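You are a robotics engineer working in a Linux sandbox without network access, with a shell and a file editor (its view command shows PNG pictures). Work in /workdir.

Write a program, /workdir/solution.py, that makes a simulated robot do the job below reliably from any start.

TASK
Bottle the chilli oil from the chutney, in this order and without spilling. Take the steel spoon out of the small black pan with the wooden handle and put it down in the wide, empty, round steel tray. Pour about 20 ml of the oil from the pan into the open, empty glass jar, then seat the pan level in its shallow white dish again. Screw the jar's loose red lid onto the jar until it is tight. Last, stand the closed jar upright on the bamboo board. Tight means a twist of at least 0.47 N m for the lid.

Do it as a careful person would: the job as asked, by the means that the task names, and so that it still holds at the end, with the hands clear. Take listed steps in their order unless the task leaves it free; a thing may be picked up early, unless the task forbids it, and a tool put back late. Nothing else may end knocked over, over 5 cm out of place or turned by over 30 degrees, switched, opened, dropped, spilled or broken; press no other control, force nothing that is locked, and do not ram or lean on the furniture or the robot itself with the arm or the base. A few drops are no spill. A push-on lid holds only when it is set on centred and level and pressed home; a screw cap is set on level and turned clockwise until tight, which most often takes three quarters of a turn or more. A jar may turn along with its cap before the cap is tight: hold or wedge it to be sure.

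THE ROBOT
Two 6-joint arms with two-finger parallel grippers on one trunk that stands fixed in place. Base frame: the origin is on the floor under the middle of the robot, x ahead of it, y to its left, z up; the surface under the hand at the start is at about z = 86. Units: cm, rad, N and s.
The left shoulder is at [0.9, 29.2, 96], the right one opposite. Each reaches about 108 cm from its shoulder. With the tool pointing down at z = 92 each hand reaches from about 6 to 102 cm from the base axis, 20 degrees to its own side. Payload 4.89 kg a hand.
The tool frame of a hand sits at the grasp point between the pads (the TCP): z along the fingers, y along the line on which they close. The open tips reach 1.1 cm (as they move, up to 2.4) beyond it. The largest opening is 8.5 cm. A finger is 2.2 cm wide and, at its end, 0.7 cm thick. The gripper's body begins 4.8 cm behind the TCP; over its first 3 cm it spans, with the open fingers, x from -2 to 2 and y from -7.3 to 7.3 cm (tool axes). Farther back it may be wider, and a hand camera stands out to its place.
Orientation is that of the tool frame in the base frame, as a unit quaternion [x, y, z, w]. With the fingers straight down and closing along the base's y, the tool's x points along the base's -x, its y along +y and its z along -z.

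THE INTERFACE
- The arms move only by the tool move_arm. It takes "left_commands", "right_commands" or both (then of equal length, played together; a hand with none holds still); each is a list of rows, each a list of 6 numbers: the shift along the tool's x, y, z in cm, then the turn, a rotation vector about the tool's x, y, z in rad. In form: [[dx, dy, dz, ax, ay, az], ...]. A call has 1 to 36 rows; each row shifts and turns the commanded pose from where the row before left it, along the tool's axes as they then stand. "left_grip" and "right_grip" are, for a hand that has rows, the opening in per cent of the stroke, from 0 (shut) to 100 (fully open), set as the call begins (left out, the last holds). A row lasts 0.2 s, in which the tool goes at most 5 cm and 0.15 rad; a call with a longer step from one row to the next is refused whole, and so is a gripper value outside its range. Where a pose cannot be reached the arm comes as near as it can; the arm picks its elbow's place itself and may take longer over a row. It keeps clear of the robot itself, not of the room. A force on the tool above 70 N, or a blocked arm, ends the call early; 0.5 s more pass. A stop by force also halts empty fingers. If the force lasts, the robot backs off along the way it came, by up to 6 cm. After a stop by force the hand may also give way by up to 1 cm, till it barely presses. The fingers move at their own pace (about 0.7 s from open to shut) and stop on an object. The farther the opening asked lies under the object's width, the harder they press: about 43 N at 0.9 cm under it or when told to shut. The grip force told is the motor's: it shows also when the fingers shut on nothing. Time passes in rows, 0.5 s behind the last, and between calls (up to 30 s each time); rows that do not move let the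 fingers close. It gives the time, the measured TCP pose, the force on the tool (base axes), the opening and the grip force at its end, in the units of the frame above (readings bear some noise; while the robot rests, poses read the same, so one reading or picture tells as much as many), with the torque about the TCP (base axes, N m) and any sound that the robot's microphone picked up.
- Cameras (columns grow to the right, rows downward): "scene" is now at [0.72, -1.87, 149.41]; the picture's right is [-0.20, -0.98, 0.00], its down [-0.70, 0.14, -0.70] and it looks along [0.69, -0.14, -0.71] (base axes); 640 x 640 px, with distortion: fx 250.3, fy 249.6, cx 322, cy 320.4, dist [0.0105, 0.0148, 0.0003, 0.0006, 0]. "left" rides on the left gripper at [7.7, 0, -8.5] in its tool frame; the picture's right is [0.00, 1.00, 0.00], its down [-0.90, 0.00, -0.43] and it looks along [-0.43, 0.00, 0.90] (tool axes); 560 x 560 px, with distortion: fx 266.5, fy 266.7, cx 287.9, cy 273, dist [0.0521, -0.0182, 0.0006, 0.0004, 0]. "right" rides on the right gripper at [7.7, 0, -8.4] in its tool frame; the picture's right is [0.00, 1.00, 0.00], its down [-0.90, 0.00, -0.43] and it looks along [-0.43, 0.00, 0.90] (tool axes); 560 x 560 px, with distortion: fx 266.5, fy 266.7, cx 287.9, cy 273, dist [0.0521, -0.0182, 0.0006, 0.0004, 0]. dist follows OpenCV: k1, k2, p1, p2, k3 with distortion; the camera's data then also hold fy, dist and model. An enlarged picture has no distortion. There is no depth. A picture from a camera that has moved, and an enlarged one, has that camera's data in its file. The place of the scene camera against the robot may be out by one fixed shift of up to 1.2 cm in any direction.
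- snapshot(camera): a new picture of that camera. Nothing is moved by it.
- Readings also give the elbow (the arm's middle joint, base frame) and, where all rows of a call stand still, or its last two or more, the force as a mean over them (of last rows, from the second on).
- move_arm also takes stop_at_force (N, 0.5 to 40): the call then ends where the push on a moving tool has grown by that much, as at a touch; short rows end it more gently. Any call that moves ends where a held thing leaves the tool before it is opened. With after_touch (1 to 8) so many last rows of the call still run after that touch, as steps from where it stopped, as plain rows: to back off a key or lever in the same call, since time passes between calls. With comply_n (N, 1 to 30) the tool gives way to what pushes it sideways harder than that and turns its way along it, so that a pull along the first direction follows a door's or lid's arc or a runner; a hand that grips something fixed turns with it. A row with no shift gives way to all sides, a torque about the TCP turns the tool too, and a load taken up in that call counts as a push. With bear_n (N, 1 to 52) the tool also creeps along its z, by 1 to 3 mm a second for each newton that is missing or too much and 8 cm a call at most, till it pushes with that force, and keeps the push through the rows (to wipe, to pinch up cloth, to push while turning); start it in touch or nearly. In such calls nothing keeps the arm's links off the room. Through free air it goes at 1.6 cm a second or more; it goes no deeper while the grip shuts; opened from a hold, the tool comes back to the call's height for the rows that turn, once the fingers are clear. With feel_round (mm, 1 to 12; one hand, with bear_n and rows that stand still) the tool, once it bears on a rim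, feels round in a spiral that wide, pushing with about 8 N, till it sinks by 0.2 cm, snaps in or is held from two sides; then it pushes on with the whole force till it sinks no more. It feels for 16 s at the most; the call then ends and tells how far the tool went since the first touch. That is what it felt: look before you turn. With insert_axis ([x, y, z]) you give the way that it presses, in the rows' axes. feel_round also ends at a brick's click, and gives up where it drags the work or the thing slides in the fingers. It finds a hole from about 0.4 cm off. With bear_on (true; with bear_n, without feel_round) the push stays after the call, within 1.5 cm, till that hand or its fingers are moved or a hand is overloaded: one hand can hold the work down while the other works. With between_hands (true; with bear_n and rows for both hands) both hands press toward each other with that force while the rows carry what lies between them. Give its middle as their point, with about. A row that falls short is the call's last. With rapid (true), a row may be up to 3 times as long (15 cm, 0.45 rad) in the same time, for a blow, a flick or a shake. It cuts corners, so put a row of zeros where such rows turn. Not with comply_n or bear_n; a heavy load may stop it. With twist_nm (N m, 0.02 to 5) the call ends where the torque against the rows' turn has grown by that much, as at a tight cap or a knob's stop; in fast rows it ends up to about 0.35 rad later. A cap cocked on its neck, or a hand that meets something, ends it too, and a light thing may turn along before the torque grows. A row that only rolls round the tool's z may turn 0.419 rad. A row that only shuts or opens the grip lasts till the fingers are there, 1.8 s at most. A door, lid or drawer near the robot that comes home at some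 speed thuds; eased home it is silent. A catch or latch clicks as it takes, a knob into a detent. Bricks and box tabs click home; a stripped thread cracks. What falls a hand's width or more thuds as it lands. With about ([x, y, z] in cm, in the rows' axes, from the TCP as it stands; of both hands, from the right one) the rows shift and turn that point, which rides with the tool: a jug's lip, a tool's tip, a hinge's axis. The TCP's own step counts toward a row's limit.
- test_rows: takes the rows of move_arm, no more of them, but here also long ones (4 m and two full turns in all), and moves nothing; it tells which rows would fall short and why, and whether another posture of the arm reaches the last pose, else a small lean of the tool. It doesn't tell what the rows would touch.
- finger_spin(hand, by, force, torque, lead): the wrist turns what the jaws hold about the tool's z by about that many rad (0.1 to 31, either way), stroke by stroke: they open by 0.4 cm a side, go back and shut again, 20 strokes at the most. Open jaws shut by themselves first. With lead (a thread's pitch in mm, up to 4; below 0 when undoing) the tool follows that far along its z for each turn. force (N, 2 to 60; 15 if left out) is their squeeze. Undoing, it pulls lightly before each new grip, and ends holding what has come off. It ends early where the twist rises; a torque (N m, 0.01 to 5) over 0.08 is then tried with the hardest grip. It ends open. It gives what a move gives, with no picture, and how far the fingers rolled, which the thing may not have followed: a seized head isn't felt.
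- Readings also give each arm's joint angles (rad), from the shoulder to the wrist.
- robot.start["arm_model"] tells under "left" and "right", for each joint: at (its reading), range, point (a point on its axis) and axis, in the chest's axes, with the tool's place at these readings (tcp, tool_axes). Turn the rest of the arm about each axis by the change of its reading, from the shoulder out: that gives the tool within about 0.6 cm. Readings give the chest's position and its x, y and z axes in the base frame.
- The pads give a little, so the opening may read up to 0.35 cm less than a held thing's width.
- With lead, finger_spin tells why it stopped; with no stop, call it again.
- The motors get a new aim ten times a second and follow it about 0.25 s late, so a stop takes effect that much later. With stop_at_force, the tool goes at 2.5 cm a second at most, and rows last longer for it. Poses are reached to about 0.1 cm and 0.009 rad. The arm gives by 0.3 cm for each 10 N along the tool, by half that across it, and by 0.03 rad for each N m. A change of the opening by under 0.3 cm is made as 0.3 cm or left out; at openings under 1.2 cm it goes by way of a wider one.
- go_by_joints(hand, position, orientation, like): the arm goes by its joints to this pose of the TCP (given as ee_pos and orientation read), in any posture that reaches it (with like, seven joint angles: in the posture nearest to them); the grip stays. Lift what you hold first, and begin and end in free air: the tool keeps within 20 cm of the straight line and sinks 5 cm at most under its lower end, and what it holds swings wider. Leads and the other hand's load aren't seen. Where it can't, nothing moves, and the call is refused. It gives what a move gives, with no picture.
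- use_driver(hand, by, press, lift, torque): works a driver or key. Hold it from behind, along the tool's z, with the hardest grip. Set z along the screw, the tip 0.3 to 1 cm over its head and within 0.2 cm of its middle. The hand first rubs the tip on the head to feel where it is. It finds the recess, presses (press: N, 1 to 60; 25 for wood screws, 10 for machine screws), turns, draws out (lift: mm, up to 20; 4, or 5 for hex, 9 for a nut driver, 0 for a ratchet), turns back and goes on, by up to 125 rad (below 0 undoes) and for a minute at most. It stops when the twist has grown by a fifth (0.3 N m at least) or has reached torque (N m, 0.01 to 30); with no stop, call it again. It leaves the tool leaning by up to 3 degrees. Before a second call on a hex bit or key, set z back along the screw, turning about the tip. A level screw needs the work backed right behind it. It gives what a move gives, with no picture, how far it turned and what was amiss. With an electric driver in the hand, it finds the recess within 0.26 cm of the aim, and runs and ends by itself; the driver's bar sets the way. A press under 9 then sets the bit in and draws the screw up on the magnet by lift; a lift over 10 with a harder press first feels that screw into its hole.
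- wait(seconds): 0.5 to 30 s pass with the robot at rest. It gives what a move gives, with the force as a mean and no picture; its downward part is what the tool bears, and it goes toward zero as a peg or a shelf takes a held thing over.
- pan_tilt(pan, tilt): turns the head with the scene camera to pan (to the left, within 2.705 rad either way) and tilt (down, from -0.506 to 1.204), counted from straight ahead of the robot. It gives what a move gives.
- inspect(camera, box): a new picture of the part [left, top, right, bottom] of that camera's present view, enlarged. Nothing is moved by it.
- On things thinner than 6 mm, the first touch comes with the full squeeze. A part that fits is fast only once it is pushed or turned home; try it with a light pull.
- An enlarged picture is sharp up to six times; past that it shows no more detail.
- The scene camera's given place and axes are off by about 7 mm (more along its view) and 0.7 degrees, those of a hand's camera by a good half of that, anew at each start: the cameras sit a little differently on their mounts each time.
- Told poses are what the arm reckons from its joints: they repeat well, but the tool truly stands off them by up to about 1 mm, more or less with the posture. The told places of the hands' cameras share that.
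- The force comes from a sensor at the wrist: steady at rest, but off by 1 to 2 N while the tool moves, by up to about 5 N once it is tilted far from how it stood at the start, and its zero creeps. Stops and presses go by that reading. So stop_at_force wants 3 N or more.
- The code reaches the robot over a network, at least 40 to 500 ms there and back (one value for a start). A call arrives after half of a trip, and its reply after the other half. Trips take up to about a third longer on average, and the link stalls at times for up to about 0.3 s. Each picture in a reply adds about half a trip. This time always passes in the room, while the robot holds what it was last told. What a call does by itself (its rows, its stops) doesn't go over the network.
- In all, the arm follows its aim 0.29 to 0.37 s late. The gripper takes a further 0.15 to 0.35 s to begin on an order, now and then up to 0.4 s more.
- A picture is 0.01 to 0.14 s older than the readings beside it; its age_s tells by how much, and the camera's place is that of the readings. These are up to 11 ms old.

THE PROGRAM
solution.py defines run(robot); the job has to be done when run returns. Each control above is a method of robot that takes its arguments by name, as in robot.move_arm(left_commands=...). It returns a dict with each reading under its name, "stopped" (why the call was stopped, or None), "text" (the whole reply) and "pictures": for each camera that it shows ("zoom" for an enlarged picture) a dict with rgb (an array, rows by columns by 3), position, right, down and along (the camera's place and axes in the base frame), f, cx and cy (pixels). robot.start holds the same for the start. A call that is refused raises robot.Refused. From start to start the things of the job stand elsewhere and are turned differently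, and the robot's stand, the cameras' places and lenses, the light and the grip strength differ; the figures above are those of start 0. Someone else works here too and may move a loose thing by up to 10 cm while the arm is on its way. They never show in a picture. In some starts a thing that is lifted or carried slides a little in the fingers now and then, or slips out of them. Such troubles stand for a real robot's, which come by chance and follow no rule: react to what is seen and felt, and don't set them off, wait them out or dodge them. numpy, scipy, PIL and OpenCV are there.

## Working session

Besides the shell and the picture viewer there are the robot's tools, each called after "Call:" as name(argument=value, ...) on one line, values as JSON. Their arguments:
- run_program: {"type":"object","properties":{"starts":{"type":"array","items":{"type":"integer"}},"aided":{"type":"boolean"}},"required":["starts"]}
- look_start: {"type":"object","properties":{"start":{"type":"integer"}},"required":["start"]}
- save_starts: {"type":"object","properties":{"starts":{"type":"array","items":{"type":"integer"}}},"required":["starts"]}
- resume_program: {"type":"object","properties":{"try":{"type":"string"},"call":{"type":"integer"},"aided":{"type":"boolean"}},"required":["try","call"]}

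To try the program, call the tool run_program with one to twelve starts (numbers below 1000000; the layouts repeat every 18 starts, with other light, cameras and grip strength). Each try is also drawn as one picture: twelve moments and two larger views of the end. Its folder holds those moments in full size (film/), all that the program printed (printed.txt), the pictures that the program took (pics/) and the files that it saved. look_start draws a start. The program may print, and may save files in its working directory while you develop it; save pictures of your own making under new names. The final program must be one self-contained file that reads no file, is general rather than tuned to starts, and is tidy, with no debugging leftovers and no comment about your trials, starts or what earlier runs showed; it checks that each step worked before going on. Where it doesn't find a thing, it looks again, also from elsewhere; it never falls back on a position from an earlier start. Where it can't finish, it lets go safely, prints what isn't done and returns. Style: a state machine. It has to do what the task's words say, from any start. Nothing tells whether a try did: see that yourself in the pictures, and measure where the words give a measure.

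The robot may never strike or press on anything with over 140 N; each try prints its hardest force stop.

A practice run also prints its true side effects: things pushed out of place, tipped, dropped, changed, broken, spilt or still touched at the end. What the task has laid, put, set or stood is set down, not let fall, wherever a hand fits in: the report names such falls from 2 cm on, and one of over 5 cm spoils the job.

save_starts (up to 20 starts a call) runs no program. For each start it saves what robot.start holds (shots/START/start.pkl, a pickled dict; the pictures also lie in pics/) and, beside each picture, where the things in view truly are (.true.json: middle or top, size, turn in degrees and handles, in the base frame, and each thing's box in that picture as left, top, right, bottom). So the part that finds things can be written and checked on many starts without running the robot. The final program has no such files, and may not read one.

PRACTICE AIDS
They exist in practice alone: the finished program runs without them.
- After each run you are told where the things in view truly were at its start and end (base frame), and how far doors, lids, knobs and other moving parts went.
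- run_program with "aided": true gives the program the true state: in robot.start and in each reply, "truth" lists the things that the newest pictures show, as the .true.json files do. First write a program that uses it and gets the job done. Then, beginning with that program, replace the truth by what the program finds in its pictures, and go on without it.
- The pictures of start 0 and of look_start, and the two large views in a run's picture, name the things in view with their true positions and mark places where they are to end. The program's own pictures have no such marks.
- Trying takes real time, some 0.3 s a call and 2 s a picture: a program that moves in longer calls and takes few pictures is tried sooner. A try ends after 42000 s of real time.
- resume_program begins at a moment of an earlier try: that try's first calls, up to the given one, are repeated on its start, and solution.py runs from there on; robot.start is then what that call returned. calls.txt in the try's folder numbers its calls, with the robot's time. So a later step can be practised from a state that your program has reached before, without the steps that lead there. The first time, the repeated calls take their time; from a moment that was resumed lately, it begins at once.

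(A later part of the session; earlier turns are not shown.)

```bash
cd /workdir/dev; ls; cat p1_vision.py
```

```text
base.py
build.sh
cal0.py
e1.py
e2.py
e3.py
e4.py
e5.py
e6.py
e7.py
e8.py
ed.py
exp.py
fit0.py
h3.py
kin.py
kinlib.py
lay.py
lib.py
mont.py
p1_old.py
p1_vision.py
p2_motion.py
p2_old.py
p3_job.py
p3_old.py
plot.py
show.sh
t1.py
t2.py
t3.py
t4.py
t5.py
tail.py
topng.py
x1.py
"""Bottle the chilli oil: spoon into the tray, pour, seat the pan, cap the jar, jar onto the board.

Lengths are in cm and in the base frame, angles in degrees unless said otherwise.
The right hand takes the spoon and the pan and then holds the jar. The left hand watches
the oil's level from the side, screws the lid on and carries the jar to the board.
"""
from collections import Counter, namedtuple
from functools import cached_property

import cv2
import numpy as np
from numpy.lib.stride_tricks import sliding_window_view
from scipy.ndimage import gaussian_filter1d, map_coordinates
from scipy.optimize import least_squares
from scipy.spatial.transform import Rotation

# ---------------------------------------------------------------- sizes of the things

COUNTER = 86.0
NEAREST = 26.0                           # nearer than this is the robot, not the counter
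BOARD_TOP = COUNTER + 1.8
TRAY_RADIUS, TRAY_RIM = 9.9, COUNTER + 1.6
DISH_RADIUS, DISH_RIM = 6.8, BOARD_TOP + 2.8
PAN_RADIUS, PAN_RIM = 6.66, BOARD_TOP + 6.2
PAN_BELLY = np.array([[1.5, 0.3], [3.0, 1.2], [4.4, 2.4], [5.2, 3.8]])   # down and in from the rim
HANDLE_END, HANDLE_RADIUS, HANDLE_DROP = 21.4, 1.2, 0.45                 # from the rim's middle
JAR_RADIUS, JAR_MOUTH = 3.6, COUNTER + 8.8
RING_TOP = COUNTER + 7.27                # the red ring under the jar's neck
LID_LOOSE, LID_SET, LID_TIGHT = COUNTER + 1.5, COUNTER + 9.33, COUNTER + 9.05   # heights of its top
THREAD_PITCH = 0.4
OIL_RADIUS, OIL_FLOOR = 3.33, COUNTER + 0.45
SPOON_SLOPE = 32.0                       # of its handle as it leans on the pan's rim
SPOON_OUTLINE = [(-8.3, 0.0), (-7.8, 0.85), (-6.8, 1.5), (-5.1, 1.85), (-3.7, 1.3), (-3.0, 0.35),
                 (1.2, 0.48), (7.2, 0.82), (8.3, 0.2)]   # from its middle, and its half width there

OIL_WANTED, OIL_LEEWAY, PUDDLE = 20.0, 3.5, 4.0             # ml
TWIST_SNUG, TWIST_ENOUGH, TWIST_WANTED = 0.25, 0.57, 0.68   # N m

UP = np.array([0.0, 0.0, 1.0])
LEFT_BASE, RIGHT_BASE = np.array([6.0, 42.0, 96.0]), np.array([6.0, -42.0, 96.0])


# ---------------------------------------------------------------- geometry

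def unit(v):
    v = np.asarray(v, float)
    return v / np.linalg.norm(v)


def level(azimuth):
    """The level unit vector, or vectors, at this azimuth."""
    a = np.radians(azimuth)
    return np.stack([np.cos(a), np.sin(a), 0 * a], -1)


def azimuth_of(v):
    return np.degrees(np.arctan2(v[1], v[0]))


def wrapped(angle):
    return (angle + 180) % 360 - 180


def tilt_of(normal):
    return np.degrees(np.arccos(np.clip(normal[2], -1, 1)))


def at_height(point, z):
    return np.array([point[0], point[1], z])


def apart(a, b):
    """The distance of two points as seen from above."""
    return np.hypot(a[0] - b[0], a[1] - b[1])


def turn(axis, angle):
    return Rotation.from_rotvec(unit(axis) * np.radians(angle)).as_matrix()


def axes(z, x):
    """The axes with this z whose x lies nearest to the given one."""
    z = unit(z)
    x = unit(np.asarray(x, float) - z * np.dot(x, z))
    return np.column_stack([x, np.cross(z, x), z])


def upright(normal):
    """The least turn that makes this normal point up."""
    return Rotation.align_vectors([UP], [normal])[0].as_matrix()


# ---------------------------------------------------------------- pictures

class View:
    """A picture with its camera. mount is the camera's shift and turn on its mount, in its own axes."""

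    def __init__(self, picture, mount=np.zeros(6)):
        self.picture = picture
        told = np.column_stack([picture["right"], picture["down"], picture["along"]])
        self.place = np.asarray(picture["position"], float) + told @ mount[:3]
        self.axes = told @ Rotation.from_rotvec(mount[3:]).as_matrix()
        self.rgb = picture["rgb"].astype(np.float32)
        self.size = self.rgb.shape[0]

    @cached_property
    def red(self):
        """High on red things; about zero on grey ones and on bamboo."""
        return self.rgb @ np.float32([2.2, -3.75, 1.55]) / (self.rgb[..., 0] + 100)

    @cached_property
    def scarlet(self):
        """High on the lid, also where it shines, but not on the dark oil."""
        return np.maximum(self.red - 0.45 * np.clip((160 - self.rgb[..., 0]) / 60, 0, 1), 0)

    @cached_property
    def light(self):
        return np.log(self.rgb.mean(2) + 25)

    @cached_property
    def white(self):
        """High on steel and china; low on bamboo and on the pan."""
        return np.log(self.rgb.min(2) + 25)

    @cached_property
    def yellow(self):
        return (self.rgb[..., 1] - self.rgb[..., 2]) / (self.rgb[..., 1] + self.rgb[..., 2] + 20)

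    def project(self, points):
        p = (np.asarray(points, float) - self.place) @ self.axes
        depth = np.maximum(p[..., 2], 1e-3)
        x, y = np.clip(p[..., 0] / depth, -1.6, 1.6), np.clip(p[..., 1] / depth, -1.6, 1.6)
        k1, k2, p1, p2, k3 = self.picture.get("dist", np.zeros(5))
        r2 = x * x + y * y
        gain = 1 + r2 * (k1 + r2 * (k2 + r2 * k3))
        u = x * gain + 2 * p1 * x * y + p2 * (r2 + 2 * x * x)
        v = y * gain + p1 * (r2 + 2 * y * y) + 2 * p2 * x * y
        f = self.picture["f"]
        return np.stack([f * u + self.picture["cx"], self.picture.get("fy", f) * v + self.picture["cy"]], -1)

    def scale(self, point):
        """Pixels for each cm at this point."""
        return self.picture["f"] / max((point - self.place) @ self.axes[:, 2], 1.0)

    def sees(self, points):
        uv = self.project(points)
        return ((uv > 0) & (uv < self.size - 1)).all(-1)

    def sample(self, image, points, grain):
        """The image's values at these points, smoothed over grain cm."""
        middle = np.reshape(points, (-1, 3)).mean(0)
        smooth = cv2.GaussianBlur(image, (0, 0), float(np.clip(grain * self.scale(middle), 0.5, 6)))
        uv = self.project(points)
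        return map_coordinates(smooth, [uv[..., 1], uv[..., 0]], order=1, mode="nearest")


class Plan:
    """A square of a picture as seen from above, for things at the height of its middle."""

    STEP = 0.25
    BEARINGS = np.arange(0, 360, 11.25)

    def __init__(self, view, middle, half):
        self.view, self.middle = view, middle
        ticks = np.arange(-half, half + 1e-6, self.STEP)
        self.points = middle + np.stack(np.meshgrid(ticks, ticks, [0.0], indexing="ij"), -1)[:, :, 0]
        self.seen = view.sees(self.points)

    def of(self, image, grain=0.1):
        return self.view.sample(image, self.points, grain).astype(np.float32)

    def usual(self, values):
        return np.median(values[self.seen]) if self.seen.any() else 0.0

    def around(self, values, radius):
        """For each bearing, the map of the values that lie that far off in that direction."""
        flags = cv2.INTER_LINEAR | cv2.WARP_INVERSE_MAP
        return np.array([cv2.warpAffine(values, np.float32([[1, 0, dy], [0, 1, dx]]), values.shape,
                                        flags=flags, borderMode=cv2.BORDER_REPLICATE)
                         for dx, dy, _ in level(self.BEARINGS) * radius / self.STEP])

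    def best(self, score, reach, least):
        """The point with the highest score within reach of the middle, if it scores enough."""
        within = (np.abs(self.points - self.middle).max(-1) <= reach) & (self.points[..., 0] > NEAREST)
        score = np.where(self.seen & within, score, -np.inf)
        spot = np.unravel_index(score.argmax(), score.shape)
        return self.points[spot] if score[spot] >= least else None


def mostly(stack, share=0.7):
    """The value that this share of the stack reaches."""
    k = int((1 - share) * len(stack))
    return np.partition(stack, k, axis=0)[k]


Lying = namedtuple("Lying", "score middle azimuth")


def find_lid(view, near, reach):
    """A red disc."""
    plan = Plan(view, near, reach + 5)
    red = plan.of(view.scarlet)
    inside = np.minimum(plan.around(red, 2.5), plan.around(red, 1.0))
    edge = plan.around(red, 2.7) - plan.around(red, 3.4)
    return plan.best(mostly(inside - plan.around(red, 4.8), 0.8) + 0.3 * edge.mean(0), reach, 0.25)


def find_jar(view, near, reach):
    """A thin red ring."""
    plan = Plan(view, near, reach + 4)
    red = plan.of(view.red)
    beside = np.maximum(np.minimum(plan.around(red, 2.0), plan.around(red, 2.45)), plan.around(red, 3.75))
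    return plan.best(mostly(plan.around(red, 2.87) - beside), reach, 0.05)


def find_pan(view, near, reach):
    """A black bowl with a reddish handle."""
    plan = Plan(view, near, reach + 20)
    light = plan.of(view.light)
    wall = plan.around(light, 6.1)
    dark = mostly(plan.usual(light) - wall) + 0.5 * (plan.around(light, 7.2) - wall).mean(0)
    red = cv2.dilate(plan.of(view.red, 0.3), np.ones((9, 9)))
    handle = (np.minimum(plan.around(red, 13.5), plan.around(red, 16.0)) - plan.usual(red)).max(0)
    return plan.best(dark - 8 * np.maximum(0.2 - handle, 0), reach, 0.3)


def find_tray(view, near, reach):
    """A wide round rim with no colour inside."""
    plan = Plan(view, near, reach + 11)
    light = plan.of(view.light)
    rings = np.array([plan.around(light, TRAY_RADIUS + d) for d in (-0.5, -0.25, 0.0, 0.25, 0.5)])
    rim = np.minimum(np.ptp(rings, axis=0), 0.4)
    yellow, red = plan.of(view.yellow), plan.of(view.red)
    colour = np.abs(yellow - plan.usual(yellow)) + np.abs(red - plan.usual(red))
    return plan.best(mostly(rim) + rim.mean(0) - 4 * cv2.blur(colour, (45, 45)), reach, 0.1)


def find_dish(view, near, reach):
    """A white disc on the board."""
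    plan = Plan(view, near, reach + 8)
    white = plan.of(view.white)
    edge = plan.around(white, DISH_RADIUS - 0.4) - plan.around(white, DISH_RADIUS + 0.4)
    return plan.best(mostly(edge, 0.5) + edge.mean(0), reach, 0.1)


def find_stand(view, near, gap):
    """A bare spot well inside the bamboo board; gap tells how far a point is from the pan."""
    plan = Plan(view, near, 32)
    bamboo = plan.seen & (plan.of(view.yellow, 0.4) > 0.12) & (plan.of(view.red, 0.4) < 0.3)
    inside = cv2.distanceTransform(np.pad(bamboo, 1).astype(np.uint8), cv2.DIST_L2, 5)[1:-1, 1:-1] * plan.STEP
    room = np.minimum(inside, gap(plan.points) - 3)
    from_left_arm = np.linalg.norm(plan.points - LEFT_BASE, axis=-1)
    return plan.best(np.minimum(room, 7.5) - 0.1 * np.maximum(from_left_arm - 65, 0), 32, 4.0)


def find_spoke(view, centre, profile, azimuths, offsets=np.zeros(1)):
    """A rod that runs outward from the centre: its azimuth, its offset to the left and its contrast.

    The profile's rows give the rod's distance from the centre, its rise and its half width.
    """
    reach, rise, half = np.array([np.interp(np.linspace(profile[0][0], profile[-1][0], 16),
                                            [row[0] for row in profile], column)
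                                  for column in np.transpose(profile)])[..., None]
    outward, across = level(azimuths)[:, None, None], level(azimuths + 90)[:, None, None]
    line = centre + outward * reach + UP * rise + across * offsets[:, None, None]
    probes = line + across * np.array([-half - 0.4, -half + 0.2, half - 0.2, half + 0.4])[:, None, None]
    colour = np.log(np.stack([view.sample(view.rgb[..., c], probes, 0.1) for c in range(3)]) + 25)
    edges = np.linalg.norm(colour[:, [1, 2]] - colour[:, [0, 3]], axis=0).min(0) * view.sees(line)
    score = gaussian_filter1d(mostly(np.moveaxis(edges, -1, 0)) + edges.mean(-1), 1.0, axis=0)
    a, o = np.unravel_index(score.argmax(), score.shape)
    return azimuths[a], offsets[o], score[a, o]


def find_handle(view, pan, normal=UP):
    """The direction of the pan's wooden handle, reddish and darker than what lies beside it, or None."""
    frame = axes(normal, [1, 0, 0])
    outward, across = (level(np.arange(0, 360, 0.25) + quarter) @ frame.T for quarter in (0, 90))
    line = pan + outward * np.linspace(13, 15.5, 6)[:, None, None] - normal * HANDLE_DROP
    probes = line + across * np.array([-1.45, -0.85, 0.85, 1.45])[:, None, None, None]
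    red = view.sample(view.red, probes, 0.2)[[1, 2]].mean((0, 1)) * view.sees(line).all(0)
    green = np.log(view.sample(view.rgb[..., 1], probes, 0.12) + 25).mean(1)
    edges = green[[0, 3]] - green[[1, 2]]
    score = gaussian_filter1d((edges.min(0) + edges.mean(0)) * (red > 0.15), 2.0, mode="wrap")
    return outward[score.argmax()] if score.max() > 0.15 else None


def find_lying_spoon(view, near, reach):
    """The best fit of a spoon's outline: its score, its middle and the azimuth in which its handle points."""
    plan, margin = Plan(view, near, reach + 10), int(10 / Plan.STEP)
    slope = np.gradient(plan.of(view.white, 0.12)) * plan.seen
    slope = slope[0] + 1j * slope[1]
    grain = slope ** 2 / (np.abs(slope) ** 2 + 0.04 ** 2)
    windows = sliding_window_view(grain.astype(np.complex64), (len(grain) - 2 * margin,) * 2)

    def edges(points, runs):
        cells = np.round(points / plan.STEP) + margin * (1 + 1j)
        return -np.tensordot(runs.conj() ** 2, windows[cells.real.astype(int), cells.imag.astype(int)], 1).real

    along = np.arange(-8.0, 8.1, 0.5)
    side = along + 1j * np.interp(along, *np.transpose(SPOON_OUTLINE))
    parts = [(part, np.gradient(part) / np.abs(np.gradient(part))) for part in np.split(side, [10, 22])]
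    fits = []
    for azimuth in np.arange(0, 360, 2.0):
        spin = np.exp(1j * np.radians(azimuth))
        scores = [(edges(mirror(part) * spin, mirror(run) * spin)
                   - np.maximum(edges(mirror(part + 0.9j) * spin, mirror(run) * spin), 0)) / len(part)
                  for part, run in parts for mirror in (np.asarray, np.conj)]
        score = (np.mean(scores, axis=0) + np.min(scores, axis=0)) / 2
        i, j = np.unravel_index(score.argmax(), score.shape)
        fits.append(Lying(score[i, j], plan.points[i + margin, j + margin], azimuth))
    return max(fits, key=lambda fit: fit.score)


def oil_in_jar(view, jar):
    """Millilitres of oil, from the dark band on the jar's near wall; a puddle counts as PUDDLE."""
    step = 0.02
    bearings = azimuth_of(view.place - jar) + np.arange(-45, 46, 3)
    heights = np.arange(-0.6, 1.7, step)
    wall = at_height(jar, OIL_FLOOR) + OIL_RADIUS * level(bearings)[:, None] + UP * heights[:, None]
    shade = np.median(view.sample(view.rgb[..., 1], wall, 0.01), axis=0)
    shade /= np.median(shade[:15])
    dark = shade < 0.47
    if shade.min() > 0.4 or not dark[heights < 0.4].any():
        return PUDDLE if np.sort(shade)[10] < 0.75 else 0.0
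    bottom = dark.argmax()
    top = bottom + np.r_[dark[bottom:], False].argmin()
    return max((top - bottom) * step * np.pi * OIL_RADIUS ** 2, PUDDLE)


Outline = namedtuple("Outline", "radius height image outward least")
RING = Outline(3.03, 0.12, "red", -1, 0.06)
LID = Outline(3.02, 1.4, "red", -1, 0.06)
PAN = Outline(PAN_RADIUS, 0.0, "light", 1, 0.08)
CAP = Outline(3.0, 2.1, "scarlet", -1, 0.04)     # the lid on the jar, down to the ring
DISH = Outline(DISH_RADIUS, 0.0, "white", -1, 0.06)

Fit = namedtuple("Fit", "centre normal share")


def fit_outline(view, outline, centre, normal=UP, freedom=2, spans=(1.0, 0.5, 0.25, 0.15)):
    """Fit a round thing's outline to the edges near it.

    freedom 2 moves the middle of its top sideways, 3 also up and down, and 5 tilts it as well.
    The fit's share is the part of the outline that lies on an edge.
    """
    image = cv2.GaussianBlur(getattr(view, outline.image), (0, 0), 0.8)
    bearings = np.arange(0, 360, 3.0)
    for span in spans:
        frame = axes(normal, [1, 0, 0])
        near_side = level(bearings) @ frame.T @ (view.place - centre) > outline.radius

        def pixels(change, turned=0.0):
            change = np.r_[change, np.zeros(5 - len(change))]
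            points = outline.radius * level(bearings + turned) - np.outer(near_side * outline.height, UP)
            return view.project(centre + change[:3] + points @ axes(normal + frame[:, :2] @ change[3:], [1, 0, 0]).T)

        line = pixels([])
        across = (pixels([], 1.0) - pixels([], -1.0)) @ [[0, -1], [1, 0]]
        across /= np.linalg.norm(across, axis=1, keepdims=True) * np.sign((across * (line - line.mean(0))).sum())
        reach = max(span * view.scale(centre), 2.0)
        probes = line[:, None] + across[:, None] * np.arange(-reach - 0.75, reach + 0.76, 0.25)[:, None]
        values = map_coordinates(image, [probes[..., 1], probes[..., 0]], order=1, mode="nearest")
        steps = outline.outward * (values[:, 6:] - values[:, :-6])
        edge, found = probes[np.arange(len(line)), steps.argmax(1) + 3], steps.max(1) > outline.least
        if found.mean() < 0.2:
            return Fit(centre, normal, 0.0)
        result = least_squares(lambda change: ((pixels(change) - edge) * across).sum(1)[found],
                               np.zeros(freedom), loss="cauchy", f_scale=max(0.5, reach / 6))
        change = np.r_[result.x, np.zeros(5 - freedom)]
        centre, normal = centre + change[:3], unit(normal + frame[:, :2] @ change[3:])
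    return Fit(centre, normal, (np.abs(result.fun) < max(1.2, 0.06 * view.scale(centre))).sum() / len(bearings))


def solve_mount(sightings):
    """A hand camera's shift and turn on its mount, from where it saw the jar's ring from several sides.

    Each sighting is a view and the ring's middle as found in it. Also gives the worst misfit.
    """
    guess = np.mean([centre for _, centre in sightings], axis=0)

    def misfits(x):
        ring = at_height(guess + np.r_[x[7:], 0], RING_TOP)
        seen = [(view, (centre - view.place) @ view.axes * (1 + x[6])) for view, centre in sightings]
        return np.concatenate([view.place + view.axes @ (x[:3] + ray + np.cross(x[3:6], ray)) - ring
                               for view, ray in seen])

    likely = np.array([0.3, 0.3, 0.3, 0.006, 0.006, 0.006, 0.004])
    x = least_squares(lambda x: np.r_[misfits(x) / 0.04, x[:7] / likely], np.zeros(9)).x
    return x[:6], np.abs(misfits(x)).max()
```

```bash
cd /workdir/dev; cat p2_motion.py
```

```text
# ---------------------------------------------------------------- the hands

Pose = namedtuple("Pose", "place axes")
Pace = namedtuple("Pace", "shift turn")          # cm and rad for each row
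BRISK, STEADY, GENTLE, CREEP = Pace(4.0, 0.13), Pace(2.0, 0.06), Pace(0.8, 0.03), Pace(0.2, 0.02)

STROKE = 8.5                                     # the jaws' largest opening
LENS = np.array([7.7, 0.0, -8.45])               # the hand camera in the tool's axes
CLEAR = COUNTER + 16.0                           # a TCP this high passes over the things of the job


class Trouble(Exception):
    """A step did not go as it should."""


class Lost(Trouble):
    """A thing is not where it was last seen."""

    def __init__(self, name):
        super().__init__(f"the {name} is not in sight")
        self.name = name


def aim(heading, dip=90.0):
    """Tool axes with the fingers this far below the heading, and the camera above or ahead of them."""
    cos, sin = np.cos(np.radians(dip)), np.sin(np.radians(dip))
    return axes(level(heading) * cos - UP * sin, level(heading) * sin + UP * cos)


def shifted(pose, by):
    return Pose(pose.place + by, pose.axes)


def raised(pose, by):
    return shifted(pose, UP * by)


def overhead(point, tool, height):
    """The pose with the camera straight above this point, and the TCP this much higher than it."""
    return Pose(point + UP * height - tool[:, 0] * LENS[0], tool)


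def at_least(pose, z):
    return raised(pose, max(z - pose.place[2], 0))


def turn_between(a, b):
    """The rotation vector from one pose's axes to another's, in the first one's axes."""
    return Rotation.from_matrix(a.axes.T @ b.axes).as_rotvec()


class Hand:
    """One arm with its gripper and camera. Both hands share the newest readings."""

    def __init__(self, robot, side, readings, rest):
        self.robot, self.side, self.readings, self.rest = robot, side, readings, rest
        self.mount = np.zeros(6)
        self.taken = None         # the pose in which the jaws last took something

    def call(self, control, **arguments):
        """Use one of the robot's controls; gives why it stopped early, or None."""
        self.readings.update(getattr(self.robot, control)(**arguments))
        return self.readings["stopped"]

    def read(self, name):
        return np.array(self.readings[f"{self.side}_{name}"])

    @property
    def pose(self):
        return Pose(self.read("ee_pos"), Rotation.from_quat(self.read("orientation")).as_matrix())

    def holds(self, widths=(0.1, STROKE)):
        """Whether the jaws press on something of a width in this range."""
        return widths[0] < self.read("width") < widths[1] and self.read("grasp_force") > 8

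    def rows(self, poses, pace):
        rows, start = [], self.pose
        for end in poses:
            shift, swing = end.place - start.place, turn_between(start, end)
            count = int(max(np.linalg.norm(shift) / pace.shift, np.linalg.norm(swing) / pace.turn)) + 1
            for i in range(count):
                now = start.axes @ Rotation.from_rotvec(swing * i / count).as_matrix()
                rows.append((np.r_[shift @ now, swing] / count).tolist())
            start = end
        return rows

    def play(self, rows, opening=None, **options):
        """Run rows, with the opening in cm; gives why they stopped early, or None."""
        if opening is not None:
            options[f"{self.side}_grip"] = float(np.clip(100 * opening / STROKE, 0, 100))
        for first in range(0, len(rows), 36):
            stopped = self.call("move_arm", **{f"{self.side}_commands": rows[first:first + 36]}, **options)
            if stopped:
                return stopped
        return None

    def go(self, *poses, pace=BRISK, **options):
        """Go through these poses in straight lines and make sure of the last."""
        stopped = self.play(self.rows(poses, pace), **options)
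        if stopped:
            raise Trouble(f"the {self.side} hand stopped: {stopped}")
        if (np.linalg.norm(self.pose.place - poses[-1].place) > 0.8
                or np.linalg.norm(turn_between(self.pose, poses[-1])) > 0.06):
            raise Trouble(f"the {self.side} hand fell short")

    def way_to(self, pose):
        """The way up, over the things and down."""
        if np.linalg.norm(pose.place - self.pose.place) < 2.5:
            return [pose]
        return [at_least(self.pose, CLEAR), at_least(pose, CLEAR), pose]

    def travel(self, pose, **options):
        way = self.way_to(pose)
        if not self.can_go(*way):
            raise Trouble(f"the {self.side} hand cannot reach there")
        self.go(*way, **options)

    def can_go(self, *poses):
        answer = self.robot.test_rows(**{f"{self.side}_commands": self.rows(poses, Pace(100.0, 1.0))})
        return "every row is in reach" in answer["text"]

    def lower(self, depth, force):
        """Sink till the hand feels this force; gives whether it did."""
        stopped = self.play(self.rows([raised(self.pose, -depth)], CREEP), stop_at_force=force)
        if stopped and "force" not in stopped:
            raise Trouble(f"the {self.side} hand stopped: {stopped}")
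        return bool(stopped)

    def open(self, opening=STROKE):
        self.play([[0.0] * 6], opening)

    def shut(self, opening=0.0):
        self.play([[0.0] * 6], opening)
        self.taken = self.pose

    def withdraw(self):
        self.travel(self.rest, pace=STEADY if self.holds() else BRISK)

    def put_back(self):
        """Set what the jaws hold down where they took it, let go and leave."""
        if self.holds():
            if np.linalg.norm(self.pose.place - self.taken.place) > 1.0:
                self.travel(raised(self.taken, 1.5), pace=STEADY)
                self.lower(2.0, 5)
            self.open(self.read("width") + 2)
        self.withdraw()

    def look(self):
        return View(self.robot.snapshot(camera=self.side)["pictures"][self.side], self.mount)

    def magnify(self, view, point, half):
        """An enlarged picture of what lies round this point in the present view."""
        half = min(half * view.scale(point), view.size / 2 - 1)
        middle = np.clip(view.project(point), half, view.size - 1 - half)
        box = [int(side) for side in (*(middle - half), *(middle + half))]
        return View(self.robot.inspect(camera=self.side, box=box)["pictures"]["zoom"], self.mount)
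```

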